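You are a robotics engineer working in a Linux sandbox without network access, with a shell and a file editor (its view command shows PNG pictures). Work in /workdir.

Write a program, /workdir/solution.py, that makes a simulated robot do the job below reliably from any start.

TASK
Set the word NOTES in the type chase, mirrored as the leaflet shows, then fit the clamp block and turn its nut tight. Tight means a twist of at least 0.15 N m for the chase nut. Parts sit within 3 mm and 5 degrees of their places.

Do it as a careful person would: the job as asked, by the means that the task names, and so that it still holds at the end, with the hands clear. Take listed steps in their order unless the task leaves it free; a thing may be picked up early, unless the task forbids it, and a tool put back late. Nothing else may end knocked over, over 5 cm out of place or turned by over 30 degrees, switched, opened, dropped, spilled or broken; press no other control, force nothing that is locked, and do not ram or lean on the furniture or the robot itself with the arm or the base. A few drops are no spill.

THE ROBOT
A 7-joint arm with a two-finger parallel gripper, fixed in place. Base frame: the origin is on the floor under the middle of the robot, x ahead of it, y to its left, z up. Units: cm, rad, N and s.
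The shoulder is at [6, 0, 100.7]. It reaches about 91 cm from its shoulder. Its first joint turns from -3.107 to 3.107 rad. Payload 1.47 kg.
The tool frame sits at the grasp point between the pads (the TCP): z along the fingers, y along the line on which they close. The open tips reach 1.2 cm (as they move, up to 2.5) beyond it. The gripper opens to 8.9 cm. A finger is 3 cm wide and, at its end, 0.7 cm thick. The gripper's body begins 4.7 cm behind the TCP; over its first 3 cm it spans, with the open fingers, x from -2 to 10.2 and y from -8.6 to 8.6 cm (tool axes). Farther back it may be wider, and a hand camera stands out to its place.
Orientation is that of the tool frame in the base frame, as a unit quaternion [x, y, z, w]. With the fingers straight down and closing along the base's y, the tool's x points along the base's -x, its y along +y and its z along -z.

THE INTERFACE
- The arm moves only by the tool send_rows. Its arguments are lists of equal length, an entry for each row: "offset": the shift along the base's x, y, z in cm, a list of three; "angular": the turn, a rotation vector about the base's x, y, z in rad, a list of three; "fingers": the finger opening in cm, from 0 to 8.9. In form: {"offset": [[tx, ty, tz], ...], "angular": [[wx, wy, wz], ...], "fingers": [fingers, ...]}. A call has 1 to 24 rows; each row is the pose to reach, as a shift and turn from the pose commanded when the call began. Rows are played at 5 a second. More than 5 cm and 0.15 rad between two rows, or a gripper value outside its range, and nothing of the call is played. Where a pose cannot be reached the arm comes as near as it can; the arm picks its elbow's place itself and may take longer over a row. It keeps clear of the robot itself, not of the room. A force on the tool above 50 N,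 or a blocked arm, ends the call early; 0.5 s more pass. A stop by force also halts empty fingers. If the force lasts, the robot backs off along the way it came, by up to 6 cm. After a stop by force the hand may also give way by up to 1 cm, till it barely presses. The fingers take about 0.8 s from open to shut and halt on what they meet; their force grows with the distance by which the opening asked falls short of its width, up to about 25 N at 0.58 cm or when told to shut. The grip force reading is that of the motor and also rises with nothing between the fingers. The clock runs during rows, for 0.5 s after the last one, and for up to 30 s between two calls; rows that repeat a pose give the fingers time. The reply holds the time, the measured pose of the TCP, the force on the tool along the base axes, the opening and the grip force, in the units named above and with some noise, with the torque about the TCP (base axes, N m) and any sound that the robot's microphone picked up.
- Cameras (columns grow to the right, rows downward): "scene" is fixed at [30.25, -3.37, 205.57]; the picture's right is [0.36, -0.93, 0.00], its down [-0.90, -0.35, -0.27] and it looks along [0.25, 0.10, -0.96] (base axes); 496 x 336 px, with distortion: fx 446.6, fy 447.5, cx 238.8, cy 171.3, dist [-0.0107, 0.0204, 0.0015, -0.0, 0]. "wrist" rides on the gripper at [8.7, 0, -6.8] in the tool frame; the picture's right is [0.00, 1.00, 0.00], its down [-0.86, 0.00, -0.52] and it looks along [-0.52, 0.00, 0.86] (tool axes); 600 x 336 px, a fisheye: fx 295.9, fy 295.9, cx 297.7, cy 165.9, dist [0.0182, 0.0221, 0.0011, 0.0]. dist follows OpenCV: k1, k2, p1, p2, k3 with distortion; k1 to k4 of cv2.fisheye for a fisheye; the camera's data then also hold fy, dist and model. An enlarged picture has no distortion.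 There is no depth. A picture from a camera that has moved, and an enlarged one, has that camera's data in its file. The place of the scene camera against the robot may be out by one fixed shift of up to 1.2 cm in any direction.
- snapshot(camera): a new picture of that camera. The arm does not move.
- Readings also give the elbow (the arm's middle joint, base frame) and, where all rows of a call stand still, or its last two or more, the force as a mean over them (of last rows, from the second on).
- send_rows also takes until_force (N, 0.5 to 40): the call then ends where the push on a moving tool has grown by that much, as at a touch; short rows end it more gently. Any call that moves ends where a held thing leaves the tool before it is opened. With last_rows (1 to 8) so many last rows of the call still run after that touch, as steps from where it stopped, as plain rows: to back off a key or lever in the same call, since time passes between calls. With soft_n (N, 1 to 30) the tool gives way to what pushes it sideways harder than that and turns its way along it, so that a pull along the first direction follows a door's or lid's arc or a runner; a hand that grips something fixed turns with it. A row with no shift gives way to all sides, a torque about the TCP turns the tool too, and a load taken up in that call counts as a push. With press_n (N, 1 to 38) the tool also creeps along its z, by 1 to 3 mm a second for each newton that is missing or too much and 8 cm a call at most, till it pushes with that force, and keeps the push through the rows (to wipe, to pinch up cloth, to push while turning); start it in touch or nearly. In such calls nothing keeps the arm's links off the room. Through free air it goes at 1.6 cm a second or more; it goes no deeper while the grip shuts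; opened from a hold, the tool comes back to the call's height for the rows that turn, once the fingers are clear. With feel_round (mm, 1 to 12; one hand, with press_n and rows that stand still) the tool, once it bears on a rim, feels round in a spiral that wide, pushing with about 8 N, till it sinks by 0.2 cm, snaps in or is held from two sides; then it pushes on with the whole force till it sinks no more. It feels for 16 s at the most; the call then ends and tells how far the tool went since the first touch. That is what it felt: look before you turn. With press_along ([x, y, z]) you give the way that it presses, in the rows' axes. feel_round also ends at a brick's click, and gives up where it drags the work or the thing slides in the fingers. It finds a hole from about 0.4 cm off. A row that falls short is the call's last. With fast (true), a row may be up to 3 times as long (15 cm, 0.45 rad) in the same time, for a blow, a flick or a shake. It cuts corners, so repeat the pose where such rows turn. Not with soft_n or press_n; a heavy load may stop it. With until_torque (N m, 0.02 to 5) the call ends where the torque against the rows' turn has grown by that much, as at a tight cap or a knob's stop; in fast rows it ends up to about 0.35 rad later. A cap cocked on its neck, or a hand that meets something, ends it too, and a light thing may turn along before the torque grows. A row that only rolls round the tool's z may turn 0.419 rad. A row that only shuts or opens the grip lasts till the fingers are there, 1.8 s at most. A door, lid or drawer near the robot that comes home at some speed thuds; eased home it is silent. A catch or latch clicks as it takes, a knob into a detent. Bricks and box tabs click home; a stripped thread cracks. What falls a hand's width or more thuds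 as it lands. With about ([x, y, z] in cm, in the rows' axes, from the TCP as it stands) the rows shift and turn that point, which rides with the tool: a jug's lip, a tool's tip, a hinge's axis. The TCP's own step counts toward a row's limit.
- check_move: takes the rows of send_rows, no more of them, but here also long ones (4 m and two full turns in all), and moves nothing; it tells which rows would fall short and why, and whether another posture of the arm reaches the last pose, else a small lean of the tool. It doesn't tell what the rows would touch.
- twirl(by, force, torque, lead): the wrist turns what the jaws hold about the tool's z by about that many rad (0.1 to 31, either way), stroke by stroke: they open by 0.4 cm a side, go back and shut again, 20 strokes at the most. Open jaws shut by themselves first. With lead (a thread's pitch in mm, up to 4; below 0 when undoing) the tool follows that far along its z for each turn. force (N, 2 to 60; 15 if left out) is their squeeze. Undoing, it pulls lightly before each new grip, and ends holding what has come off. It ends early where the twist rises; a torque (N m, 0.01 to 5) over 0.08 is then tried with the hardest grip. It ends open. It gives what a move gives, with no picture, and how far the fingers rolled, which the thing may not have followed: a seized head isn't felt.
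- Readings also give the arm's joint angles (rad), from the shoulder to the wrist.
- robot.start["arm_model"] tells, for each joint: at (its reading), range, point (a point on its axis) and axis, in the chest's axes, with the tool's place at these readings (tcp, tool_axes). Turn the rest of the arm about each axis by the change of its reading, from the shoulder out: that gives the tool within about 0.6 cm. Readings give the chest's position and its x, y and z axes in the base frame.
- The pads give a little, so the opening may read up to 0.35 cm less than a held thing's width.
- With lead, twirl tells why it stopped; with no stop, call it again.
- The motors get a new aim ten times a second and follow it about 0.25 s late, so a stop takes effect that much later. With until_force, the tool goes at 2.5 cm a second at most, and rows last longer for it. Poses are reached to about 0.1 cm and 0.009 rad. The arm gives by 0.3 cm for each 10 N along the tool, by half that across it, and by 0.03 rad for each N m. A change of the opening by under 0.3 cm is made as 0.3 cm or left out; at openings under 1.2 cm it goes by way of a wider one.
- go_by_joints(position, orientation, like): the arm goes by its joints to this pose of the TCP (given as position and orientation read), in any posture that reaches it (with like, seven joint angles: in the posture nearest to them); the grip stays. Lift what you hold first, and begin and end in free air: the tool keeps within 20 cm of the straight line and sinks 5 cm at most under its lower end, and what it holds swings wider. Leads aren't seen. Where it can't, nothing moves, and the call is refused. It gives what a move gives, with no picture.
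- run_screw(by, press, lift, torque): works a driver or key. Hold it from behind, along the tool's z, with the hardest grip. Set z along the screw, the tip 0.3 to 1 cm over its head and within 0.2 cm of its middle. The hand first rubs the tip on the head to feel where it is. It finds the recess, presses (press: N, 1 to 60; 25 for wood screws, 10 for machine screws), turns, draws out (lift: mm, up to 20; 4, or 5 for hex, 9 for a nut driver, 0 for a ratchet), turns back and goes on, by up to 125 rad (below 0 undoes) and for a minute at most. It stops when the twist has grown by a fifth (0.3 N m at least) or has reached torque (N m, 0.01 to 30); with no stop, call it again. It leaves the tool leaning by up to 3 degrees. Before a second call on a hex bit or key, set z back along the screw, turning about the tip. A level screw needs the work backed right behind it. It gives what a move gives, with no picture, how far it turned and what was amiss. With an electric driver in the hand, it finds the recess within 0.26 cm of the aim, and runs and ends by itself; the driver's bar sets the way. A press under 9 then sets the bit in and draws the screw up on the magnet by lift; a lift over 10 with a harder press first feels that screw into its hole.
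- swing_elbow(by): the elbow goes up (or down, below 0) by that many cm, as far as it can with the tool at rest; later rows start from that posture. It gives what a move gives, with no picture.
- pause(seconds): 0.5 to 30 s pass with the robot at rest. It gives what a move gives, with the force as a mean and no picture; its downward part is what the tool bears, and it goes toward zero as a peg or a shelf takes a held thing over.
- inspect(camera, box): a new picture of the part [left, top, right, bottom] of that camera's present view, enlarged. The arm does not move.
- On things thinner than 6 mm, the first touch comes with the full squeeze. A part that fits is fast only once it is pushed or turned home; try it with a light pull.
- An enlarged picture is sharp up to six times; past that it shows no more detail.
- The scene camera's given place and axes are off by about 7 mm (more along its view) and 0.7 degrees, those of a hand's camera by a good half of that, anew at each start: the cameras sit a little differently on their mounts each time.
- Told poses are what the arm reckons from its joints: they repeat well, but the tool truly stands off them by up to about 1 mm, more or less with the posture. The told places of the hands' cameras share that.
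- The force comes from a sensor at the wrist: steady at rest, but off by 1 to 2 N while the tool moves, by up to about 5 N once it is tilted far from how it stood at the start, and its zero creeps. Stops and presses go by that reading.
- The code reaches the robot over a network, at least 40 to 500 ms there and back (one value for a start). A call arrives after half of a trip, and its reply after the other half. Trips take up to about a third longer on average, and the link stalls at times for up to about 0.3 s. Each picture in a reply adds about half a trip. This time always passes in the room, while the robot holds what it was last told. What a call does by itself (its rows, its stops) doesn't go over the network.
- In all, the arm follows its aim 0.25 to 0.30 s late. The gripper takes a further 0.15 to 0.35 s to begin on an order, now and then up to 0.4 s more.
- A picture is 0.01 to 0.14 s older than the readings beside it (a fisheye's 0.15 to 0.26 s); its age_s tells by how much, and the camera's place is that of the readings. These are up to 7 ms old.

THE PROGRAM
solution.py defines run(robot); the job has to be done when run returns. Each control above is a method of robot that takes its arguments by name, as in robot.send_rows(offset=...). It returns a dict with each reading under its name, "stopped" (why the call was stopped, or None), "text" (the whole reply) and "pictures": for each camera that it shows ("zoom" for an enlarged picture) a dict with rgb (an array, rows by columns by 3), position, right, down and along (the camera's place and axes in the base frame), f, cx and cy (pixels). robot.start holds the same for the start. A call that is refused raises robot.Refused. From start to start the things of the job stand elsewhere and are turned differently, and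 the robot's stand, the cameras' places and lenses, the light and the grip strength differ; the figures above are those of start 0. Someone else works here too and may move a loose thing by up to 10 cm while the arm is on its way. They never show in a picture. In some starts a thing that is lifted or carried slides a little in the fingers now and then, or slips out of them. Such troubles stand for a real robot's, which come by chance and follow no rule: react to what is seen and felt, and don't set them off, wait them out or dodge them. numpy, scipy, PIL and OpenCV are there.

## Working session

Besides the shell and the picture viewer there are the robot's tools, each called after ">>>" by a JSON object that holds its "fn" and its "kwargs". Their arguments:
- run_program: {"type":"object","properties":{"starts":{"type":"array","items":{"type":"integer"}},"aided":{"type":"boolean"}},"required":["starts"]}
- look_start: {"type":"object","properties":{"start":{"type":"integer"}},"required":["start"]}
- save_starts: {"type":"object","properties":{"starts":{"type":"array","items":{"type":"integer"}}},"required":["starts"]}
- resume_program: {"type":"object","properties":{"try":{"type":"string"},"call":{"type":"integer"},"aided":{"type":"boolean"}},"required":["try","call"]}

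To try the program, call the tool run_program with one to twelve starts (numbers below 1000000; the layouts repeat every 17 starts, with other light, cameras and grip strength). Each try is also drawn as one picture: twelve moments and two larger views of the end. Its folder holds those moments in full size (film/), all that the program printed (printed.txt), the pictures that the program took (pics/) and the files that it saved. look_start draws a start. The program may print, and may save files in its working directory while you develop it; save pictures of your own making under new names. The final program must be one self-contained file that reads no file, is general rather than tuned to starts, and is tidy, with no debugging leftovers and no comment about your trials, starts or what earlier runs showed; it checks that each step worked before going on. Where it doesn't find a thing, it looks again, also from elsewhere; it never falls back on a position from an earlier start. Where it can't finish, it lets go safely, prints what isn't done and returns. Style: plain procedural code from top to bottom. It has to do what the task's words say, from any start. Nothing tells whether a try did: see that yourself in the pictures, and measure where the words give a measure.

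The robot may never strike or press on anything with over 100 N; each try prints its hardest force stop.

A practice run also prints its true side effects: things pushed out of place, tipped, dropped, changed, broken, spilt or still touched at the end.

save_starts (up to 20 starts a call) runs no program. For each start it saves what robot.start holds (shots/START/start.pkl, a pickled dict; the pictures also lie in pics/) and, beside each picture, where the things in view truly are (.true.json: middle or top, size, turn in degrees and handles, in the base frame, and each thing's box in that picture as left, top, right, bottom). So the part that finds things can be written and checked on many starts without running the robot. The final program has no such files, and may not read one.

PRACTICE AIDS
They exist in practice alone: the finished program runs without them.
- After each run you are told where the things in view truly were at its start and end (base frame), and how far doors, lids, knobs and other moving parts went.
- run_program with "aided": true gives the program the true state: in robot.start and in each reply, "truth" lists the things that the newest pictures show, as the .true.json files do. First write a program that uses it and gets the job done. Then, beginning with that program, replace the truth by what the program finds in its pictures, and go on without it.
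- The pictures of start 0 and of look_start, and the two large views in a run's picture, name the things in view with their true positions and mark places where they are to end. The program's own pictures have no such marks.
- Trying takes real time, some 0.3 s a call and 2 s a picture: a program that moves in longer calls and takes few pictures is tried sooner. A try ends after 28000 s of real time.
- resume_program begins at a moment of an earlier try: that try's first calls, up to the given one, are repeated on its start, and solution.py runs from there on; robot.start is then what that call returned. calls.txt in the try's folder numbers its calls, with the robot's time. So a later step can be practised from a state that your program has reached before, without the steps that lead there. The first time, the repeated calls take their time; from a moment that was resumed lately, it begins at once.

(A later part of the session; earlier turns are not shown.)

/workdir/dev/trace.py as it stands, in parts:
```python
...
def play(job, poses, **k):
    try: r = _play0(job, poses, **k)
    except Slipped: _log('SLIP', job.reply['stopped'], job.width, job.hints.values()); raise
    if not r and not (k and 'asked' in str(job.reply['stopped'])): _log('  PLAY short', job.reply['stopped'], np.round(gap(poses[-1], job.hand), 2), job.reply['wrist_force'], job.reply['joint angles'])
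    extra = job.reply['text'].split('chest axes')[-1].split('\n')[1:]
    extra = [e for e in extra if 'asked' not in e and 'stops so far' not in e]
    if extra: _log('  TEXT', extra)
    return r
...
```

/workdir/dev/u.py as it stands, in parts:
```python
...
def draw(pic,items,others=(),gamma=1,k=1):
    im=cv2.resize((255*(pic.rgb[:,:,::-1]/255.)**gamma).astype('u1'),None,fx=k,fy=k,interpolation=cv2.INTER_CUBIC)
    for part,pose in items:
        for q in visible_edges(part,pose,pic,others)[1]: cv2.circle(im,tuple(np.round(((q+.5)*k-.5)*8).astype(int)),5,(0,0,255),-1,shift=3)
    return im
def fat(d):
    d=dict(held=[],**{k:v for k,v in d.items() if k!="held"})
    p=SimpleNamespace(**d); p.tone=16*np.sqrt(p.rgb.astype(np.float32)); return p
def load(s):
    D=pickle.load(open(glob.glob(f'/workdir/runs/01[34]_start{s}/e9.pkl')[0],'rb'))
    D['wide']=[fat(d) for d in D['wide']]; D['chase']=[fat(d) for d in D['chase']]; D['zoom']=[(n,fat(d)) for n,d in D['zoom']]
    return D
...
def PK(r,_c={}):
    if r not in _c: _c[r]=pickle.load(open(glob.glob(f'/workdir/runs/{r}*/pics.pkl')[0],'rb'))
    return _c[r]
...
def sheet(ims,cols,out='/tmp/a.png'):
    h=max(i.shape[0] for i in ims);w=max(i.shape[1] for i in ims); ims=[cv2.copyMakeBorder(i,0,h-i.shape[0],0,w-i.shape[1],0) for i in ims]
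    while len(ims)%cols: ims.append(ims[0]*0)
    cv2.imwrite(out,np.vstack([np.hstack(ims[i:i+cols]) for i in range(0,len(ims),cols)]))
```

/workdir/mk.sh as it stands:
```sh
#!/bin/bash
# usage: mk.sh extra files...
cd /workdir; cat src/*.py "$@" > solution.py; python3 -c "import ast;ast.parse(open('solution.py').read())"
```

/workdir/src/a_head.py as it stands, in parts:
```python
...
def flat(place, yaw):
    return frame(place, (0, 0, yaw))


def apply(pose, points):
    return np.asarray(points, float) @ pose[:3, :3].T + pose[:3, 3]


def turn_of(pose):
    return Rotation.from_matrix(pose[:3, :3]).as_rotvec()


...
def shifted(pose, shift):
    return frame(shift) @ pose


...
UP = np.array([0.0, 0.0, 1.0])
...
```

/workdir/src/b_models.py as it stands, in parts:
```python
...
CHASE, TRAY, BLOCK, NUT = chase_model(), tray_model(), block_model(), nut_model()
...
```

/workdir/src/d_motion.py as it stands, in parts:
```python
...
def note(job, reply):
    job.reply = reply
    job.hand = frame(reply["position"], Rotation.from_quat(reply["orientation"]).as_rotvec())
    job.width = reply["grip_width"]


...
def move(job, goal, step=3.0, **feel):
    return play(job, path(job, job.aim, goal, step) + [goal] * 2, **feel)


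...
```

>>> {"fn": "resume_program", "kwargs": {"try": "022_start28", "call": 132, "aided": true}}

```text
start 28: the program ran to its end; ended at 236 s after 10 calls; force stops 0; side effects: type t is still touched; picture: runs/023_start28/film.png
truly, at the start (base frame, cm): letter s type middle [35.9, 55.1, 75.7], turned -53.0 degrees; letter e type middle [23.1, 61.1, 75.7], turned -53.0 degrees; letter t type middle [29.9, 63.1, 75.7], turned -53.0 degrees; letter o type middle [29.1, 53.1, 75.7], turned -53.0 degrees; letter n type middle [32.1, 49.1, 75.7], turned -53.0 degrees; clamp block middle [58.4, 21.8, 75.5], turned -146.0 degrees; chase nut middle [79.4, 38.8, 74.7], turned -118.0 degrees; letter m type middle [26.1, 57.1, 75.7], turned -53.0 degrees; type tray middle [30.3, 57.1, 74.5], turned -53.0 degrees; letter h type middle [32.9, 59.1, 75.7], turned -53.0 degrees
truly, at the end (base frame, cm): letter s type middle [46.6, 46.4, 77.6], turned -45.0 degrees; letter e type middle [47.6, 45.5, 77.6], turned -45.0 degrees; letter t type middle [48.8, 44.3, 78.6], turned -45.0 degrees; letter o type middle [29.1, 53.1, 75.7], turned -53.0 degrees; letter n type middle [32.1, 49.1, 75.7], turned -53.0 degrees; clamp block middle [58.4, 21.8, 75.5], turned -146.0 degrees; chase nut middle [79.4, 38.8, 74.7], turned -118.0 degrees; type chase middle [51.5, 41.6, 75.8], turned -45.0 degrees; leaflet middle [64.8, 61.5, 87.3], turned -48.0 degrees; letter h type middle [32.9, 59.1, 75.7], turned -53.0 degrees; type tray middle [30.3, 57.1, 74.5], turned -53.0 degrees; letter m type middle [26.1, 57.1, 75.7], turned -53.0 degrees
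start [-2.79  0.09  7.49] F [-0.07 -0.07 -0.4 ] M [-0.01 -0.02 -0.01] 1.88 
{'name': 'type chase', 'centre': [51.5, 41.6, 75.8], 'size': [17.0, 6.0, 3.6], 'yaw': -45.0, 'tilt': 0, 'foot_top_z': [74.0, 77.6]}
down [-2.79  0.09  7.27] F [-0.28 -0.85  0.  ] M [ 0.04 -0.04  0.  ] 1.88 stopped in row 5: the force on the tool changed by as much as was asked; the commanded pose now lies on the row's line, as far alo
 rest [-2.79  0.09  7.27] F [-0.28 -0.99 -0.1 ] M [ 0.06 -0.04  0.  ] 1.88 
{'name': 'type chase', 'centre': [51.5, 41.6, 75.8], 'size': [17.0, 6.0, 3.6], 'yaw': -45.0, 'tilt': 0, 'foot_top_z': [74.0, 77.6]}
down [-2.79  0.07  7.25] F [-0.28 -0.85  0.  ] M [ 0.04 -0.04 -0.01] 1.88 stopped in row 4: the force on the tool changed by as much as was asked; the commanded pose now lies on the row's line, as far alo
 rest [-2.79  0.08  7.25] F [-0.21 -0.92 -0.1 ] M [ 0.02 -0.04  0.  ] 1.88 
down [-2.79  0.05  7.23] F [-0.14 -0.85  0.  ] M [ 0.01 -0.03  0.  ] 1.88 stopped in row 3: the force on the tool changed by as much as was asked; the commanded pose now lies on the row's line, as far alo
 rest [-2.79  0.07  7.24] F [-0.14 -0.71 -0.2 ] M [ 0.   -0.03  0.  ] 1.88 
{'name': 'type chase', 'centre': [51.5, 41.6, 75.8], 'size': [17.0, 6.0, 3.6], 'yaw': -45.0, 'tilt': 0, 'foot_top_z': [74.0, 77.6]}
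```

```bash
cd /workdir && cat > dev/x4.py <<'EOF'

def run(robot):
    np.set_printoptions(precision=2, suppress=True, linewidth=200)
    job = SimpleNamespace(robot=robot, opening=0, held=None, places={}, seated={}, shoulder=np.array([6, 0, 100.7]), table=74, leaflet=None)
    note(job, robot.pause(seconds=.5)); job.aim = job.hand; top = job.aim
    chase = flat((51.59, 41.53, 73.92), np.radians(-45.1)); R = chase[:3, :3]
    f0 = np.array(job.reply['wrist_force']); m0 = np.array(job.reply['moment'])
    def sh(s): print(s, R.T @ (job.hand[:3, 3] - top[:3, 3]), 'aim', R.T @ (job.aim[:3, 3] - top[:3, 3]), 'F', R.T @ (job.reply['wrist_force'] - f0), 'M', R.T @ (job.reply['moment'] - m0), np.degrees(R.T @ turn_of(job.hand @ inv(top))))
    at = lambda x, y, z: shifted(top, R @ (x, y, z))
    first = True
    for y in (0, .1, .2, .3, -.1, -.2, -.3, -.4, -.5):
        move(job, at(0, y, 0.1), .3); a = R.T @ (job.hand[:3, 3] - top[:3, 3])
        move(job, at(0, y, -1.0), 0.12, until_force=4); sh('y %.1f from %s' % (y, a))
        if first: print(job.reply['stopped']); first = False
        move(job, at(0, y, 0.1), .3)
    for f in (8, 12):
        move(job, at(0, 0, 0.1), .3)
        move(job, at(0, 0, -1.0), 0.12, until_force=f); sh('force %s' % f)
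        move(job, at(0, 0, 0.1), .3)
    for y in (0, .15, -.4):
        move(job, at(0, y, 0.1), .3)
        move(job, at(0, y, -1.0), 0.12, until_force=6, soft_n=1); sh('soft %s' % y); print(job.reply['stopped'])
        job.aim = job.hand; move(job, shifted(job.hand, (top[2, 3] - job.hand[2, 3] + .1) * UP), .3)
EOF
./mk.sh dev/x4.py
```

```text
(no output)
```

>>> {"fn": "resume_program", "kwargs": {"try": "022_start28", "call": 132}}

```text
start 28: the program ran to its end; ended at 294 s after 43 calls; force stops 0; side effects: type t is still touched; picture: runs/024_start28/film.png
truly, at the start (base frame, cm): letter s type middle [35.9, 55.1, 75.7], turned -53.0 degrees; letter e type middle [23.1, 61.1, 75.7], turned -53.0 degrees; letter t type middle [29.9, 63.1, 75.7], turned -53.0 degrees; letter o type middle [29.1, 53.1, 75.7], turned -53.0 degrees; letter n type middle [32.1, 49.1, 75.7], turned -53.0 degrees; clamp block middle [58.4, 21.8, 75.5], turned -146.0 degrees; chase nut middle [79.4, 38.8, 74.7], turned -118.0 degrees; letter m type middle [26.1, 57.1, 75.7], turned -53.0 degrees; type tray middle [30.3, 57.1, 74.5], turned -53.0 degrees; letter h type middle [32.9, 59.1, 75.7], turned -53.0 degrees
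truly, at the end (base frame, cm): letter s type middle [46.6, 46.4, 77.6], turned -45.0 degrees; letter e type middle [47.6, 45.5, 77.6], turned -45.0 degrees; letter t type middle [48.6, 44.1, 78.9], turned -44.0 degrees; letter o type middle [29.1, 53.1, 75.7], turned -53.0 degrees; letter n type middle [32.1, 49.1, 75.7], turned -53.0 degrees; clamp block middle [58.4, 21.8, 75.5], turned -146.0 degrees; chase nut middle [79.4, 38.8, 74.7], turned -118.0 degrees; type chase middle [51.5, 41.6, 75.8], turned -45.0 degrees; leaflet middle [64.8, 61.5, 87.3], turned -48.0 degrees; letter h type middle [32.9, 59.1, 75.7], turned -53.0 degrees; type tray middle [30.3, 57.1, 74.5], turned -53.0 degrees; letter m type middle [26.1, 57.1, 75.7], turned -53.0 degrees
y 0.0 from [0.01 0.   0.1 ] [-0.01 -0.   -0.2 ] aim [-0.01 -0.   -0.2 ] F [ 0.07 -0.35  0.4 ] M [-0.04  0.02  0.  ] [-0.  0.  0.]
stopped in row 6: the force on the tool changed by as much as was asked; the commanded pose now lies on the row's line, as far along as the tool got
y 0.1 from [0.04 0.06 0.08] [ 0.01  0.09 -0.14] aim [ 0.01  0.09 -0.14] F [-0.14 -0.42  0.4 ] M [-0.03 -0.01  0.  ] [-0.  0.  0.]
y 0.2 from [-0.01  0.16  0.05] [ 0.03  0.23 -0.09] aim [ 0.03  0.23 -0.09] F [-0.14  0.14  0.7 ] M [-0.02 -0.02  0.  ] [-0.  0.  0.]
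y 0.3 from [-0.07  0.25  0.07] [-0.07  0.3  -0.07] aim [-0.07  0.3  -0.07] F [ 0.   -0.14  0.7 ] M [0.06 0.01 0.  ] [-0.  0.  0.]
y -0.1 from [ 0.1  -0.17  0.1 ] [ 0.1  -0.08 -0.99] aim [ 0.  -0.1 -1. ] F [-0.14  0.14 -0.3 ] M [-0.01 -0.01  0.  ] [-0.  0.  0.]
y -0.2 from [ 0.01 -0.23  0.07] [ 0.06 -0.13 -0.69] aim [ 0.06 -0.13 -0.69] F [-0.07  1.06  0.  ] M [ 0.04  0.02 -0.02] [ 0.21  0.09 -0.11]
y -0.3 from [-0.06 -0.37  0.13] [-0.01 -0.37 -0.09] aim [-0.01 -0.37 -0.09] F [ 0.   -0.42  0.6 ] M [0.03 0.03 0.  ] [-0.19  0.17  0.26]
y -0.4 from [ 0.01 -0.37  0.07] [ 0.01 -0.35 -0.08] aim [ 0.01 -0.35 -0.08] F [-0.21 -0.21  0.5 ] M [ 0.03 -0.01  0.  ] [-0.06 -0.15 -0.26]
y -0.5 from [-0.03 -0.47  0.11] [-0.01 -0.5  -0.08] aim [-0.01 -0.5  -0.08] F [-0.07 -0.21  0.8 ] M [-0.    0.01  0.  ] [-0.06 -0.15  0.26]
force 8 [ 0.03 -0.08 -0.32] aim [ 0.03 -0.08 -0.32] F [-0.28  0.42 -0.1 ] M [-0.06 -0.04  0.  ] [ 0.36  0.03 -0.26]
force 12 [-0.02 -0.04 -0.28] aim [-0.02 -0.04 -0.28] F [-0.28 -0.14 -0.4 ] M [-0.04 -0.04  0.  ] [-0.19  0.17  0.11]
soft 0 [ 0.04  0.02 -0.19] aim [ 0.04  0.02 -0.19] F [ 0.   -0.14  0.2 ] M [-0.08  0.01  0.  ] [-0.19  0.17  0.11]
stopped in row 7: the force on the tool changed by as much as was asked; the commanded pose now lies on the row's line, as far along as the tool got
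soft 0.15 [-0.02  0.28 -0.09] aim [-0.02  0.28 -0.09] F [ 0.07 -0.49  0.9 ] M [ 0.02 -0.02 -0.01] [-0.19  0.17  0.11]
stopped in row 7: the force on the tool changed by as much as was asked; the commanded pose now lies on the row's line, as far along as the tool got
soft -0.4 [-0.01 -0.32 -0.1 ] aim [-0.01 -0.32 -0.1 ] F [-0.42 -0.    0.7 ] M [-0.06 -0.04  0.  ] [-0.19  0.17  0.11]
stopped in row 7: the force on the tool changed by as much as was asked; the commanded pose now lies on the row's line, as far along as the tool got
```

```bash
cd /workdir && cat > dev/x4.py <<'EOF'

def run(robot):
    np.set_printoptions(precision=2, suppress=True, linewidth=200)
    job = SimpleNamespace(robot=robot, opening=0, held=None, places={}, seated={}, shoulder=np.array([6, 0, 100.7]), table=74, leaflet=None)
    note(job, robot.pause(seconds=.5)); job.aim = job.hand; top = job.aim
    chase = flat((51.59, 41.53, 73.92), np.radians(-45.1)); R = chase[:3, :3]
    f0 = np.array(job.reply['wrist_force']); m0 = np.array(job.reply['moment'])
    def sh(s): print(s, job.reply['t'], R.T @ (job.hand[:3, 3] - top[:3, 3]), 'F', R.T @ (job.reply['wrist_force'] - f0), np.degrees(R.T @ turn_of(job.hand @ inv(top))), (job.reply['stopped'] or '')[:200], job.reply['text'].split('chest axes')[-1][60:300])
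    at = lambda x, y, z: shifted(top, R @ (x, y, z))
    def back():
        job.aim = job.hand; move(job, shifted(job.hand, (top[2, 3] - job.hand[2, 3] + .1) * UP), .3)
    for y in (0, .15, -.4):
        move(job, at(0, y, 0.1), .3)
        move(job, at(0, y, -1.0), 0.12, until_force=4); sh('y %.2f' % y)
        play(job, [job.aim] * 3, press_n=6, feel_round=3); sh('  feel')
        back(); sh('  back')
    for y in (0, .15, -.4):
        move(job, at(0, y, 0.1), .3)
        move(job, at(0, y, -1.0), 0.12, until_force=4); sh('y %.2f' % y)
        play(job, [job.aim] * 10, press_n=5, soft_n=1); sh('  press soft')
        back(); sh('  back')
EOF
./mk.sh dev/x4.py
```

```text
(no output)
```

>>> {"fn": "resume_program", "kwargs": {"try": "022_start28", "call": 132}}

```text
start 28: the program ran to its end; ended at 275 s after 25 calls; force stops 0; side effects: type t is still touched; picture: runs/025_start28/film.png
truly, at the start (base frame, cm): letter s type middle [35.9, 55.1, 75.7], turned -53.0 degrees; letter e type middle [23.1, 61.1, 75.7], turned -53.0 degrees; letter t type middle [29.9, 63.1, 75.7], turned -53.0 degrees; letter o type middle [29.1, 53.1, 75.7], turned -53.0 degrees; letter n type middle [32.1, 49.1, 75.7], turned -53.0 degrees; clamp block middle [58.4, 21.8, 75.5], turned -146.0 degrees; chase nut middle [79.4, 38.8, 74.7], turned -118.0 degrees; letter m type middle [26.1, 57.1, 75.7], turned -53.0 degrees; type tray middle [30.3, 57.1, 74.5], turned -53.0 degrees; letter h type middle [32.9, 59.1, 75.7], turned -53.0 degrees
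truly, at the end (base frame, cm): letter s type middle [46.6, 46.4, 77.6], turned -45.0 degrees; letter e type middle [47.6, 45.5, 77.6], turned -45.0 degrees; letter t type middle [48.6, 44.1, 78.8], turned -45.0 degrees; letter o type middle [29.1, 53.1, 75.7], turned -53.0 degrees; letter n type middle [32.1, 49.1, 75.7], turned -53.0 degrees; clamp block middle [58.4, 21.8, 75.5], turned -146.0 degrees; chase nut middle [79.4, 38.8, 74.7], turned -118.0 degrees; type chase middle [51.5, 41.6, 75.8], turned -45.0 degrees; leaflet middle [64.8, 61.5, 87.3], turned -48.0 degrees; letter h type middle [32.9, 59.1, 75.7], turned -53.0 degrees; type tray middle [30.3, 57.1, 74.5], turned -53.0 degrees; letter m type middle [26.1, 57.1, 75.7], turned -53.0 degrees
 3: it sank and bears again, or is held from two sides; the commanded pose is now the measured one
  back 244.6 [-0.04 -0.04  0.12] F [-0.21 -0.07 -0.5 ] [0.17 0.19 0.  ]  
y -0.40 247.8 [ 0.03 -0.31 -0.09] F [-0.21 -0.07  0.9 ] [-0.26  0.02 -0.  ] stopped in row 6: the force on the tool changed by as much as was asked; the commanded pose now lies on the row's line, as far along as the tool got d in row 6: the force on the tool changed by as much as was asked; the commanded pose now lies on the row's line, as far along as the tool got
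  feel 251.1 [-0.04 -0.14 -1.13] F [-0.36  0.92  0.1 ] [ 0.47  0.07 -0.51] stopped in row 3: it sank and bears again, or is held from two sides; the commanded pose is now the measured one d in row 3: it sank and bears again, or is held from two sides; the commanded pose is now the measured one
  back 253.2 [-0.02 -0.16  0.06] F [-0.42 -0.   -0.5 ] [ 0.47  0.07 -0.51]  
y 0.00 256.3 [ 0.    0.   -0.23] F [-0.42 -0.43  0.3 ] [-0.06 -0.15 -0.  ] stopped in row 6: the force on the tool changed by as much as was asked; the commanded pose now lies on the row's line, as far along as the tool got d in row 6: the force on the tool changed by as much as was asked; the commanded pose now lies on the row's line, as far along as the tool got
  press soft 259.0 [ 0.   -0.13 -1.14] F [ 0.08 -2.47  5.6 ] [-0.  0.  0.]  , 1.0]]
  back 261.0 [ 0.   -0.13 -0.27] F [-0.    0.42 -0.1 ] [-0.06 -0.15 -0.  ]  
y 0.15 263.7 [-0.01  0.04 -0.16] F [-0.35 -0.92  0.4 ] [-0.11 -0.04 -0.  ] stopped in row 4: the force on the tool changed by as much as was asked; the commanded pose now lies on the row's line, as far along as the tool got d in row 4: the force on the tool changed by as much as was asked; the commanded pose now lies on the row's line, as far along as the tool got
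  press soft 266.4 [ 0.05 -0.09 -1.14] F [-0.28 -0.57  2.5 ] [ 0.04 -0.11 -0.  ]  
  back 268.4 [ 0.06 -0.11 -0.02] F [-0.14 -0.14 -0.5 ] [-0.06 -0.15 -0.  ]  
y -0.40 271.4 [-0.01 -0.4  -0.07] F [-0.    0.14  0.7 ] [-0.24  0.27 -0.  ] stopped in row 4: the force on the tool changed by as much as was asked; the commanded pose now lies on the row's line, as far along as the tool got d in row 4: the force on the tool changed by as much as was asked; the commanded pose now lies on the row's line, as far along as the tool got
  press soft 274.1 [-0.01 -0.33 -0.09] F [ 0.5  -0.21  5.6 ] [-0.09  0.21  0.  ]  , 1.0]]
  back 275.4 [-0.03 -0.35 -0.1 ] F [0.21 1.2  2.9 ] [-0.03  0.36  0.  ]
```

```bash
cd /workdir && cut -c1-230 runs/025_start28/printed.txt | head -8
```

```text
y 0.00 230.1 [-0.01 -0.   -0.2 ] F [ 0.07 -0.35  0.4 ] [-0.  0.  0.] stopped in row 6: the force on the tool changed by as much as was asked; the commanded pose now lies on the row's line, as far along as the tool got d in row 6: 
  feel 233.2 [ 0.04 -0.12 -1.13] F [-0.    0.99  0.3 ] [0.18 0.45 0.  ] stopped in row 3: it sank and bears again, or is held from two sides; the commanded pose is now the measured one d in row 3: it sank and bears again, or is he
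  back 235.3 [ 0.   -0.04  0.08] F [-0.    0.14 -0.6 ] [0.18 0.45 0.  ]  
y 0.15 238.2 [-0.    0.21 -0.08] F [-0.07 -0.07  0.9 ] [-0.06 -0.15 -0.  ] stopped in row 5: the force on the tool changed by as much as was asked; the commanded pose now lies on the row's line, as far along as the tool got d in r
  feel 242.5 [-0.02 -0.08 -1.13] F [-0.71 -0.57  0.7 ] [0.17 0.19 0.  ] stopped in row 3: it sank and bears again, or is held from two sides; the commanded pose is now the measured one d in row 3: it sank and bears again, or is he
  back 244.6 [-0.04 -0.04  0.12] F [-0.21 -0.07 -0.5 ] [0.17 0.19 0.  ]  
y -0.40 247.8 [ 0.03 -0.31 -0.09] F [-0.21 -0.07  0.9 ] [-0.26  0.02 -0.  ] stopped in row 6: the force on the tool changed by as much as was asked; the commanded pose now lies on the row's line, as far along as the tool got d in 
  feel 251.1 [-0.04 -0.14 -1.13] F [-0.36  0.92  0.1 ] [ 0.47  0.07 -0.51] stopped in row 3: it sank and bears again, or is held from two sides; the commanded pose is now the measured one d in row 3: it sank and bears again, or is
```

```bash
cd /workdir && grep -h "insert True" runs/02[02]*/trace.txt runs/017*/trace.txt | awk '{print $(NF)}' | tr -d ']' | tr '\n' ' '; grep "p7[2-5]\|p8[0-3]" runs/022_start28/trace.txt; cat > dev/x4.py <<'EOF'

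def run(robot):
    np.set_printoptions(precision=2, suppress=True, linewidth=200)
    job = SimpleNamespace(robot=robot, opening=0, held=None, places={}, seated={}, shoulder=np.array([6, 0, 100.7]), table=74, leaflet=None)
    note(job, robot.pause(seconds=.5)); job.aim = job.hand; top = job.aim
    chase = flat((51.58, 41.55, 73.94), np.radians(-45.1)); R = chase[:3, :3]
    f0 = np.array(job.reply['wrist_force']); m0 = np.array(job.reply['moment'])
    def sh(s): print(s, job.reply['t'], R.T @ (job.hand[:3, 3] - top[:3, 3]), 'F', R.T @ (job.reply['wrist_force'] - f0), (job.reply['stopped'] or '')[:60])
    at = lambda x, y, z: shifted(top, R @ (x, y, z))
    def tr():
        for q in robot.snapshot(camera='scene')['truth']:
            if 'block' in q['name'] or 'chase' in q['name'] or ' n ' in q['name']: print('   ', q['name'], q.get('centre'), apply(inv(chase), q['centre']), q.get('foot_top_z'), q.get('tilt'))
    print('hand', (inv(chase) @ top)[:3, 3], f0); tr()
    for z in (0, 0.3, 0.6):
        move(job, at(0, 0, z), .3); sh('at')
        move(job, at(-1.6, 0, z), 0.06, until_force=2.5); sh('felt')
        move(job, at(-1.6, 0, z), 0.06, until_force=2.5); sh('felt'); tr()
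    move(job, at(0, 0, .6), .3); sh('at')
    move(job, at(0, 0, -1), .06, until_force=2.5); sh('down')
EOF
./mk.sh dev/x4.py
```

```text
0.13 0.15 0.11 0.08 0.03 -0.02 0.06 0.18 0.45 0.26 0.23 0.31 0.23 -0.03 0.04 0.09 -0.01 0.14 0.14 0.05 0.07  0.22 0.22 0.19 0.15 0.25 0.21 0.43 0.12 0.07 0.11 0.12  0.18 0.04 0.04 0.08 0.04 0.01 0.03 0.03 0.06 0.05 0.03 0.18 0.19 0.24 0.15   -0.03 0.04 0.06 -0.11 0.06 0.07 0.05  0.02 0.06 -0.02 0.03 0.03 0.06 0.02 0.21 0.04  455.3   best_fit p72 clamp block 0.90 [58.25 21.62 73.75] [  -0.    -0.  -145.9]
 463.2   hand p73 [0.76 0.84 0.84 0.79 0.75] [ 0.01 -0.02  0.  ] [-0.6  0.  -0.1] 1.88
 468.0   SLID p74 [0.77 0.89 0.89 0.46 0.65] [-0.3   0.02  0.26] [0.5 0.6 0.1] 1.88
 468.0   chase p74 [0.86 0.86] [ 0.06 -0.01  0.  ] [0.  0.  0.1]
 553.4   best_fit p75 chase 0.81 [51.65 41.57 73.92] [  0.    0.  -45.2]
 587.4   chase p80 [0.76 0.76] [-0.01  0.01  0.  ] [0. 0. 0.]
 587.4   seat p80 clamp block [0.91] [ 0.   -0.05  0.  ] [ 0.   0.  -0.4]
```

>>> {"fn": "resume_program", "kwargs": {"try": "022_start28", "call": 258, "aided": true}}

```text
start 28: the program ran to its end; ended at 501 s after 16 calls; force stops 0; side effects: chase clamp is still touched; picture: runs/026_start28/film.png
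truly, at the start (base frame, cm): letter s type middle [35.9, 55.1, 75.7], turned -53.0 degrees; letter e type middle [23.1, 61.1, 75.7], turned -53.0 degrees; letter t type middle [29.9, 63.1, 75.7], turned -53.0 degrees; letter o type middle [29.1, 53.1, 75.7], turned -53.0 degrees; letter n type middle [32.1, 49.1, 75.7], turned -53.0 degrees; clamp block middle [58.4, 21.8, 75.5], turned -146.0 degrees; chase nut middle [79.4, 38.8, 74.7], turned -118.0 degrees; letter m type middle [26.1, 57.1, 75.7], turned -53.0 degrees; type tray middle [30.3, 57.1, 74.5], turned -53.0 degrees; letter h type middle [32.9, 59.1, 75.7], turned -53.0 degrees
truly, at the end (base frame, cm): letter s type middle [46.6, 46.4, 77.6], turned -45.0 degrees; letter e type middle [47.6, 45.5, 77.6], turned -45.0 degrees; letter t type middle [48.6, 44.5, 77.6], turned -45.0 degrees; letter o type middle [49.8, 43.2, 77.6], turned -45.0 degrees; letter n type middle [51.0, 42.0, 77.6], turned -45.0 degrees; clamp block middle [54.5, 38.6, 78.4], turned -46.0 degrees; chase nut middle [79.4, 38.8, 74.7], turned -118.0 degrees; type chase middle [51.5, 41.6, 75.8], turned -45.0 degrees; leaflet middle [64.8, 61.5, 87.3], turned -48.0 degrees; letter h type middle [32.9, 59.1, 75.7], turned -53.0 degrees; type tray middle [30.3, 57.1, 74.5], turned -53.0 degrees; letter m type middle [26.1, 57.1, 75.7], turned -53.0 degrees
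hand [3.06 0.01 6.72] [-1.  -0.3  2.9]
    letter n type [51.1, 42.0, 77.6] [-0.66 -0.02  3.66] [76.4, 78.7] 0
    chase nut [79.4, 38.8, 74.7] [21.59 17.76  0.76] [74.0, 75.5] 0
    type chase [51.5, 41.6, 75.8] [-0.09 -0.02  1.86] [74.0, 77.6] 0
at 474.2 [0.01 0.01 0.  ] F [0.  0.  0.1] 
felt 476.1 [-0.2  -0.04  0.01] F [ 0.64 -0.07  0.1 ] stopped in row 6: the force on the tool changed by as much a
felt 478.4 [-0.54 -0.06 -0.02] F [ 0.49  1.06 -1.5 ] stopped in row 8: the force on the tool changed by as much a
    letter n type [51.1, 42.0, 77.6] [-0.66 -0.02  3.66] [76.4, 78.7] 0
    chase nut [79.4, 38.8, 74.7] [21.59 17.76  0.76] [74.0, 75.5] 0
    type chase [51.5, 41.6, 75.8] [-0.09 -0.02  1.86] [74.0, 77.6] 0
at 480.3 [0.09 0.04 0.13] F [ 0.14  0.57 -3.5 ] 
felt 485.3 [-0.94  0.01  0.12] F [ 1.48  0.92 -3.2 ] stopped in row 22: the force on the tool changed by as much 
felt 487.0 [-0.95  0.01  0.12] F [ 1.91  0.92 -3.5 ] stopped in row 5: the force on the tool changed by as much a
    letter n type [51.0, 42.0, 77.6] [-0.73 -0.09  3.66] [76.4, 78.7] 0
    chase nut [79.4, 38.8, 74.7] [21.59 17.76  0.76] [74.0, 75.5] 0
    type chase [51.5, 41.6, 75.8] [-0.09 -0.02  1.86] [74.0, 77.6] 0
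at 489.1 [-0.01  0.03  0.62] F [ 0.42  0.85 -3.8 ] 
felt 493.9 [-0.96 -0.02  0.58] F [ 1.55  0.71 -3.6 ] stopped in row 20: the force on the tool changed by as much 
felt 495.7 [-0.97  0.01  0.6 ] F [ 2.05  0.92 -3.5 ] stopped in row 6: the force on the tool changed by as much a
    letter n type [51.0, 42.0, 77.6] [-0.73 -0.09  3.66] [76.4, 78.7] 0
    chase nut [79.4, 38.8, 74.7] [21.59 17.76  0.76] [74.0, 75.5] 0
    type chase [51.5, 41.6, 75.8] [-0.09 -0.02  1.86] [74.0, 77.6] 0
at 497.8 [-0.05  0.05  0.66] F [-0.    0.42 -3.6 ] 
down 501.4 [ 0.01  0.04 -0.03] F [ 0.56  0.85 -2.2 ] stopped in row 15: the force on the tool changed by as much
```

```bash
cd /workdir && python3 - <<'EOF'
import json,glob
seen=set()
for f in sorted(glob.glob('shots/*/pics/*scene.true.json'))[:6]+sorted(glob.glob('shots/*/*.true.json'))[:6]:
    d=json.load(open(f))
    th = d if isinstance(d,list) else d.get('things', d)
    for q in th:
        k=(q['name'],str(q.get('size')))
        if k not in seen: seen.add(k); print(q['name'], q.get('size'), q.get('foot_top_z'), q.get('centre'))
EOF
for r in runs/02[02]* runs/017*; do echo $r $(grep -h "^ *[0-9.]* chase \[" $r/trace.txt | head -1 | cut -c8-100) ; grep -h "insert True" $r/trace.txt | sed 's/ *\]//' | awk '{printf "%s ", $NF}'; grep -h "best_fit.*clamp block" $r/trace.txt | tail -1 | cut -c20-80; done
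```

```text
letter s type [1.2, 1.9, 2.3] [74.5, 76.8] [73.6, 22.7, 75.7]
letter e type [1.4, 1.9, 2.3] [74.5, 76.8] [64.5, 33.5, 75.7]
letter t type [1.6, 1.9, 2.3] [74.5, 76.8] [71.4, 32.5, 75.7]
letter o type [1.8, 1.9, 2.3] [74.5, 76.8] [66.6, 23.7, 75.7]
letter n type [1.7, 1.9, 2.3] [74.5, 76.8] [67.7, 18.9, 75.7]
clamp block [6.2, 1.9, 3.0] [74.0, 77.0] [75.7, -20.6, 75.5]
chase nut [2.5, 2.5, 1.5] [74.0, 75.5] [68.0, -15.9, 74.7]
letter m type [2.2, 1.9, 2.3] [74.5, 76.8] [65.5, 28.6, 75.7]
type tray [22.0, 15.0, 1.1] [74.0, 75.1] [67.8, 27.9, 74.5]
letter h type [2.0, 1.9, 2.3] [74.5, 76.8] [71.0, 27.3, 75.7]
type chase [17.0, 6.0, 3.6] [74.0, 77.6] [51.5, 41.6, 75.8]
leaflet [42.0, 19.3, 26.5] [74.0, 100.5] [81.4, 8.9, 87.3]
runs/020_start25 chase [70.74 -7.1 73.98] [ 0. -0. -90.1] cal [ 0.16 -0.09 -0.96] [ 0.3 0.1 -0. ]
0.13 0.15 0.11 0.08 0.03 -0.02 0.06 48 clamp block 0.90 [ 69.48 -22.29  74.03] [ -0.    0.  -52.3
runs/020_start28 chase [51.58 41.54 73.92] [ -0. -0. -45.2] cal [ 0.33 -0.14 -0.94] [0.4 0.2 0.3]
0.18 0.45 0.26 0.23 0.31 0.23 69 clamp block 0.91 [60.5  20.06 73.93] [-0.  -0.  19.9]
runs/020_start29 chase [60.84 2.98 74.02] [ 0. -0. -90.] cal [-0.48 -0.03 0.36] [ 1.2 0.1 -0.1]
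-0.03 0.04 0.09 -0.01 0.14 0.14 0.05 66 clamp block 0.87 [51.33  4.65 73.96] [  0.    0.  -55.6]
runs/022_start25 chase [70.75 -7.09 73.99] [ 0. -0. -90.1] cal [ 0.16 -0.09 -0.96] [ 0.3 0.1 -0. ]
0.07 0.1 5 clamp block 0.89 [ 72.1  -30.91  74.21] [  0.  -0. -46.]
runs/022_start28 chase [51.59 41.53 73.92] [ -0. -0. -45.1] cal [ 0.32 -0.14 -0.94] [0.3 0.2 0.3]
0.22 0.22 0.19 0.15 0.25 0.21 0.43 77 clamp block 0.84 [59.71 16.13 73.83] [ -0.   -0.  -70.1]
runs/022_start34 chase [65.92 -1.99 74.03] [ 0. -0. -89.8] cal [0.18 0.27 0.75] [ 0.7 -0.1 -0.4]
0.12 0.07 0.11 0.12 0.1 0.18 0.04 43 clamp block 0.86 [ 75.89 -20.68  73.98] [-0.   0.  27.5]
runs/017_start17 chase [65.82 -1.98 73.94] [ -0. 0. -90.1] cal [0.11 0.15 0.83] [0.4 0.1 0.2]
0.04 0.08 0.04 0.01 0.03 0.03 0.06 77 clamp block 0.84 [65.76 -5.35 74.97] [  0.    0.  -91.6]
runs/017_start25 chase [70.79 -7.04 74.04] [ 0. -0. -90.] cal [ 0.16 -0.08 -0.96] [ 0.4 0.1 -0. ]
0.05 0.03 5 clamp block 0.89 [ 72.15 -31.    74.13] [ -0.  -0. -46.]
runs/017_start28 chase [51.55 41.59 73.94] [ -0. -0. -45.1] cal [ 0.33 -0.15 -0.94] [0.3 0.2 0.3]
0.18 0.19 0.24 0.15 0.2 0. 55 clamp block 0.83 [54.04 39.11 74.95] [  0.   -0.  -45.1]
runs/017_start29 chase [60.83 3. 74. ] [ 0. -0. -90.] cal [-0.47 -0.03 0.36] [ 1.2 0.1 -0.1]
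-0.03 0.04 0.06 65 clamp block 0.83 [51.35  4.66 73.96] [ -0.   -0.  -55.6]
runs/017_start4 chase [ 70.81 -12.01 74.01] [ -0. 0. -90.] cal [0.34 0.34 0.1 ] [ 0.7 -0.1 -0.2]
-0.11 0.06 0.07 0.05 -0.1 0.02 0.06 48 clamp block 0.82 [ 70.79 -15.43  75.19] [ -0.    0.  -90.7
runs/017_start8 chase [70.79 -6.95 74. ] [ 0. 0. -90.1] cal [0.09 0.11 0.4 ] [0.2 0. 0.3]
-0.02 0.03 0.03 0.06 0.02 0.21 0.04 65 clamp block 0.83 [ 70.67 -10.22  75.27] [  0.    0.  -91.3
```

```bash
cd /workdir && cat dev/u.py dev/v3.py dev/v1.py; grep -H "best_fit.*clamp block" runs/02[02]*/trace.txt runs/017*/trace.txt | cut -c1-130
```

```text
import pickle,time,glob,sys
exec(''.join(open(f).read() for f in sorted(glob.glob('/workdir/src/*.py'))))
np.set_printoptions(precision=3,suppress=True,linewidth=200)
def draw(pic,items,others=(),gamma=1,k=1):
    im=cv2.resize((255*(pic.rgb[:,:,::-1]/255.)**gamma).astype('u1'),None,fx=k,fy=k,interpolation=cv2.INTER_CUBIC)
    for part,pose in items:
        for q in visible_edges(part,pose,pic,others)[1]: cv2.circle(im,tuple(np.round(((q+.5)*k-.5)*8).astype(int)),5,(0,0,255),-1,shift=3)
    return im
def fat(d):
    d=dict(held=[],**{k:v for k,v in d.items() if k!="held"})
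    p=SimpleNamespace(**d); p.tone=16*np.sqrt(p.rgb.astype(np.float32)); return p
def load(s):
    D=pickle.load(open(glob.glob(f'/workdir/runs/01[34]_start{s}/e9.pkl')[0],'rb'))
    D['wide']=[fat(d) for d in D['wide']]; D['chase']=[fat(d) for d in D['chase']]; D['zoom']=[(n,fat(d)) for n,d in D['zoom']]
    return D
def tpose(t,z): return flat((*t['centre'][:2],z),np.radians(t['yaw']))
LEAF={0:(93.2,.1,-91),1:(91.9,-4.7,-89),2:(76.8,-.7,-89),3:(95.6,5.7,-91),4:(87.5,-22.7,-92),5:(83.2,-.9,-76),6:(86,-3.3,-89),7:(86,-3.7,-91),8:(96.5,-3.7,-93),9:(91.2,-6.9,-94),10:(85.2,-4,-88),11:(64.8,61.5,-48),12:(81.4,8.9,-74),13:(82.5,-2.8,-92),14:(80.2,1.6,-88),15:(87.8,-5.9,-91),16:(84.7,-.4,-91)}
def PK(r,_c={}):
    if r not in _c: _c[r]=pickle.load(open(glob.glob(f'/workdir/runs/{r}*/pics.pkl')[0],'rb'))
    return _c[r]
def drawm(pic,part,pose,others=(),gamma=.6,w=520):
    k=w/pic.rgb.shape[1]
    im=cv2.resize((255*(pic.rgb[:,:,::-1]/255.)**gamma).astype('u1'),None,fx=k,fy=k,interpolation=cv2.INTER_CUBIC)
    e=edge_errors(part,pose,pic,.035,others)
    for q,r in zip(visible_edges(part,pose,pic,others)[1],e): cv2.circle(im,tuple(np.round(((q+.5)*k-.5)*8).astype(int)),8,(0,255,0) if abs(r[0])<r[2] else (0,0,255),-1,shift=3)
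    return im
def sheet(ims,cols,out='/tmp/a.png'):
    h=max(i.shape[0] for i in ims);w=max(i.shape[1] for i in ims); ims=[cv2.copyMakeBorder(i,0,h-i.shape[0],0,w-i.shape[1],0) for i in ims]
    while len(ims)%cols: ims.append(ims[0]*0)
    cv2.imwrite(out,np.vstack([np.hstack(ims[i:i+cols]) for i in range(0,len(ims),cols)]))
# usage: v3.py run cols height idx...   overlays of believed poses
exec(open('/workdir/dev/u.py').read())
NAMES={p.name:p for p in [*BRASS,BLOCK,CHASE]}
P=PK(sys.argv[1]); ims=[]; h=int(sys.argv[3])
for i in map(int,sys.argv[4:]):
    p=fat(P[i]); it=[(NAMES[n],q) for n,q in P[i]['heldname']+P[i]['things'] if n in NAMES]
    k=h/p.rgb.shape[0]; im=cv2.resize((255*(p.rgb[:,:,::-1]/255.)**.6).astype('u1'),None,fx=k,fy=k,interpolation=cv2.INTER_AREA)
    for part,pose in it:
        for q in visible_edges(part,pose,p,[o for o in it if o[0] is not part])[1]: cv2.circle(im,tuple(np.round(((q+.5)*k-.5)*8).astype(int)),5,(0,0,255),-1,shift=3)
    cv2.putText(im,str(i),(4,14),0,.45,(0,255,0),1); ims.append(im)
sheet(ims,int(sys.argv[2]))
exec(open('/workdir/dev/u.py').read())
# usage: v1.py out cols width run:idx ...
out,cols,w=sys.argv[1],int(sys.argv[2]),int(sys.argv[3])
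ims=[];C={}
for a in sys.argv[4:]:
    r,i=a.split(':')
    if r not in C: C[r]=pickle.load(open(glob.glob(f'/workdir/runs/{r}*/pics.pkl')[0],'rb'))
    im=C[r][int(i)]['rgb'][:,:,::-1]
    k=w/max(im.shape[1],im.shape[0]*1.3)
    im=cv2.resize(im,None,fx=k,fy=k,interpolation=cv2.INTER_AREA)
    c=np.zeros((int(w/1.3)+2,w+2,3),'u1'); c[:im.shape[0],:im.shape[1]]=im
    cv2.putText(c,a,(4,14),0,.45,(0,255,0),1); ims.append(c)
while len(ims)%cols: ims.append(ims[0]*0)
cv2.imwrite(out,np.vstack([np.hstack(ims[i:i+cols]) for i in range(0,len(ims),cols)]))
runs/020_start25/trace.txt:  20.6   best_fit p5 clamp block 0.89 [ 72.13 -30.97  74.14] [ -0.  -0. -46.]
runs/020_start25/trace.txt: 304.2   best_fit p45 clamp block 0.00 [ 73.23 -30.21  73.9 ] [ -0.   -0.  -49.2]
runs/020_start25/trace.txt: 313.9   best_fit p47 clamp block 0.92 [ 69.62 -22.28  73.8 ] [ -0.    0.  -52.4]
runs/020_start25/trace.txt: 326.6   best_fit p48 clamp block 0.90 [ 69.48 -22.29  74.03] [ -0.    0.  -52.3]
runs/020_start28/trace.txt:  21.1   best_fit p5 clamp block 0.75 [58.51 21.67 73.82] [  -0.    -0.  -146.1]
runs/020_start28/trace.txt: 333.2   best_fit p49 clamp block 0.90 [58.28 21.61 73.78] [  -0.    -0.  -145.9]
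runs/020_start28/trace.txt: 418.8   best_fit p54 clamp block 0.87 [59.41 16.75 73.87] [ -0.   -0.  -70.4]
runs/020_start28/trace.txt: 498.1   best_fit p59 clamp block 0.87 [59.44 16.8  73.87] [ -0.   -0.  -70.1]
runs/020_start28/trace.txt: 570.1   best_fit p65 clamp block 0.66 [56.75 28.37 74.62] [ 84.  -38.1 -38.1]
runs/020_start28/trace.txt: 600.3   best_fit p67 clamp block 0.74 [60.15 21.41 74.67] [89.  15.4 15.4]
runs/020_start28/trace.txt: 627.5   best_fit p69 clamp block 0.91 [60.5  20.06 73.93] [-0.  -0.  19.9]
runs/020_start29/trace.txt:  22.8   best_fit p5 clamp block 0.94 [50.85  4.58 73.93] [ -0.   0. -56.]
runs/020_start29/trace.txt: 312.7   best_fit p62 clamp block 0.84 [51.6   4.64 74.  ] [  0.   -0.  -55.5]
runs/020_start29/trace.txt: 328.6   best_fit p66 clamp block 0.87 [51.33  4.65 73.96] [  0.    0.  -55.6]
runs/022_start25/trace.txt:  20.5   best_fit p5 clamp block 0.89 [ 72.1  -30.91  74.21] [  0.  -0. -46.]
runs/022_start28/trace.txt:  21.0   best_fit p5 clamp block 0.74 [58.47 21.69 73.9 ] [  -0.    -0.  -146.1]
runs/022_start28/trace.txt: 329.6   best_fit p53 clamp block 0.78 [58.66 21.64 73.89] [  -0.     0.  -146.3]
runs/022_start28/trace.txt: 455.3   best_fit p72 clamp block 0.90 [58.25 21.62 73.75] [  -0.    -0.  -145.9]
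runs/022_start28/trace.txt: 559.3   best_fit p77 clamp block 0.84 [59.71 16.13 73.83] [ -0.   -0.  -70.1]
runs/022_start34/trace.txt:  22.1   best_fit p5 clamp block 0.82 [ 75.89 -20.69  74.17] [ 0.  -0.  27.8]
runs/022_start34/trace.txt: 253.4   best_fit p43 clamp block 0.86 [ 75.89 -20.68  73.98] [-0.   0.  27.5]
runs/017_start17/trace.txt:  18.9   best_fit p5 clamp block 0.76 [ 75.66 -20.68  73.86] [-0.   0.  27.6]
runs/017_start17/trace.txt: 180.3   best_fit p40 clamp block 0.32 [41.97 48.34 73.76] [  0.   -0.  -89.7]
runs/017_start17/trace.txt: 180.3   best_fit p41 clamp block 0.33 [41.97 49.8  73.71] [  0.   -0.  -89.8]
runs/017_start17/trace.txt: 188.8   best_fit p43 clamp block 0.57 [40.98 39.7  74.34] [-0.  -0.  69.3]
runs/017_start17/trace.txt: 398.5   best_fit p65 clamp block 0.66 [ 75.83 -20.48  74.09] [-0. -0. 27.]
runs/017_start17/trace.txt: 413.5   best_fit p67 clamp block 0.89 [ 75.89 -20.61  73.81] [-0.   0.  27.5]
runs/017_start17/trace.txt: 446.4   best_fit p70 clamp block 0.90 [65.82 -5.39 74.95] [  0.   -0.  -90.6]
runs/017_start17/trace.txt:1161.0   best_fit p77 clamp block 0.84 [65.76 -5.35 74.97] [  0.    0.  -91.6]
runs/017_start25/trace.txt:  17.1   best_fit p5 clamp block 0.89 [ 72.15 -31.    74.13] [ -0.  -0. -46.]
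runs/017_start28/trace.txt:  17.6   best_fit p5 clamp block 0.74 [58.47 21.72 73.92] [   0.   -0. -146.]
runs/017_start28/trace.txt: 286.0   best_fit p44 clamp block 0.89 [58.25 21.62 73.79] [  -0.    -0.  -146.5]
runs/017_start28/trace.txt: 411.6   best_fit p52 clamp block 0.87 [59.44 16.75 73.83] [  0.    0.  -70.2]
runs/017_start28/trace.txt: 435.5   best_fit p55 clamp block 0.83 [54.04 39.11 74.95] [  0.   -0.  -45.1]
runs/017_start29/trace.txt:  16.4   best_fit p5 clamp block 0.95 [50.88  4.63 74.04] [  0.   0. -56.]
runs/017_start29/trace.txt: 192.0   best_fit p39 clamp block 0.78 [51.41  4.74 73.95] [  0.   -0.  -55.5]
runs/017_start29/trace.txt: 221.7   best_fit p46 clamp block 0.95 [51.36  4.69 73.99] [ -0.   -0.  -55.6]
runs/017_start29/trace.txt: 295.7   best_fit p56 clamp block 0.82 [51.33  4.72 73.95] [ -0.   -0.  -55.6]
runs/017_start29/trace.txt: 361.6   best_fit p65 clamp block 0.83 [51.35  4.66 73.96] [ -0.   -0.  -55.6]
runs/017_start4/trace.txt:  17.1   best_fit p5 clamp block 0.92 [55.76  3.51 73.88] [  -0.    0. -122.]
runs/017_start4/trace.txt: 234.1   best_fit p38 clamp block 0.86 [55.92  3.38 73.89] [  -0.     0.  -121.6]
runs/017_start4/trace.txt: 257.5   best_fit p41 clamp block 0.92 [ 70.82 -15.51  75.01] [  0.    0.  -90.2]
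runs/017_start4/trace.txt: 613.9   best_fit p48 clamp block 0.82 [ 70.79 -15.43  75.19] [ -0.    0.  -90.7]
runs/017_start8/trace.txt:  19.2   best_fit p5 clamp block 0.89 [ 72.29 -30.94  73.88] [ -0.   -0.  -46.1]
runs/017_start8/trace.txt: 342.4   best_fit p52 clamp block 0.52 [45.46 42.22 73.86] [ 0.  -0.  56.5]
runs/017_start8/trace.txt: 351.1   best_fit p54 clamp block 0.81 [ 72.36 -30.92  73.95] [  0.    0.  -46.1]
runs/017_start8/trace.txt: 363.3   best_fit p55 clamp block 0.89 [ 72.31 -30.91  73.99] [ -0.    0.  -46.2]
runs/017_start8/trace.txt: 391.5   best_fit p58 clamp block 0.89 [ 70.73 -10.43  75.11] [  0.   -0.  -89.7]
runs/017_start8/trace.txt: 819.5   best_fit p65 clamp block 0.83 [ 70.67 -10.22  75.27] [  0.    0.  -91.3]
```

```bash
cd /workdir && cat > dev/t13.py <<'EOF'
exec(open('/workdir/dev/u.py').read())
L=[('022_start28',72,(58.25,21.62,73.75),-145.9),('022_start28',73,None,0),('022_start28',74,None,0),('022_start34',43,(75.89,-20.68,73.98),27.5)]
ims=[]
for r,i,pl,yaw in L:
    P=PK(r); p=fat(P[i])
    pose=flat(pl,np.radians(yaw)) if pl else P[i]['heldname'][0][1]
    k=620/p.rgb.shape[1]
    a=draw(p,[],gamma=.6,k=k); b=draw(p,[(BLOCK,pose)],gamma=.6,k=k)
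    ims+=[a,b]
sheet(ims[:6],2)
EOF
python3 dev/t13.py
```

```text
(no output)
```

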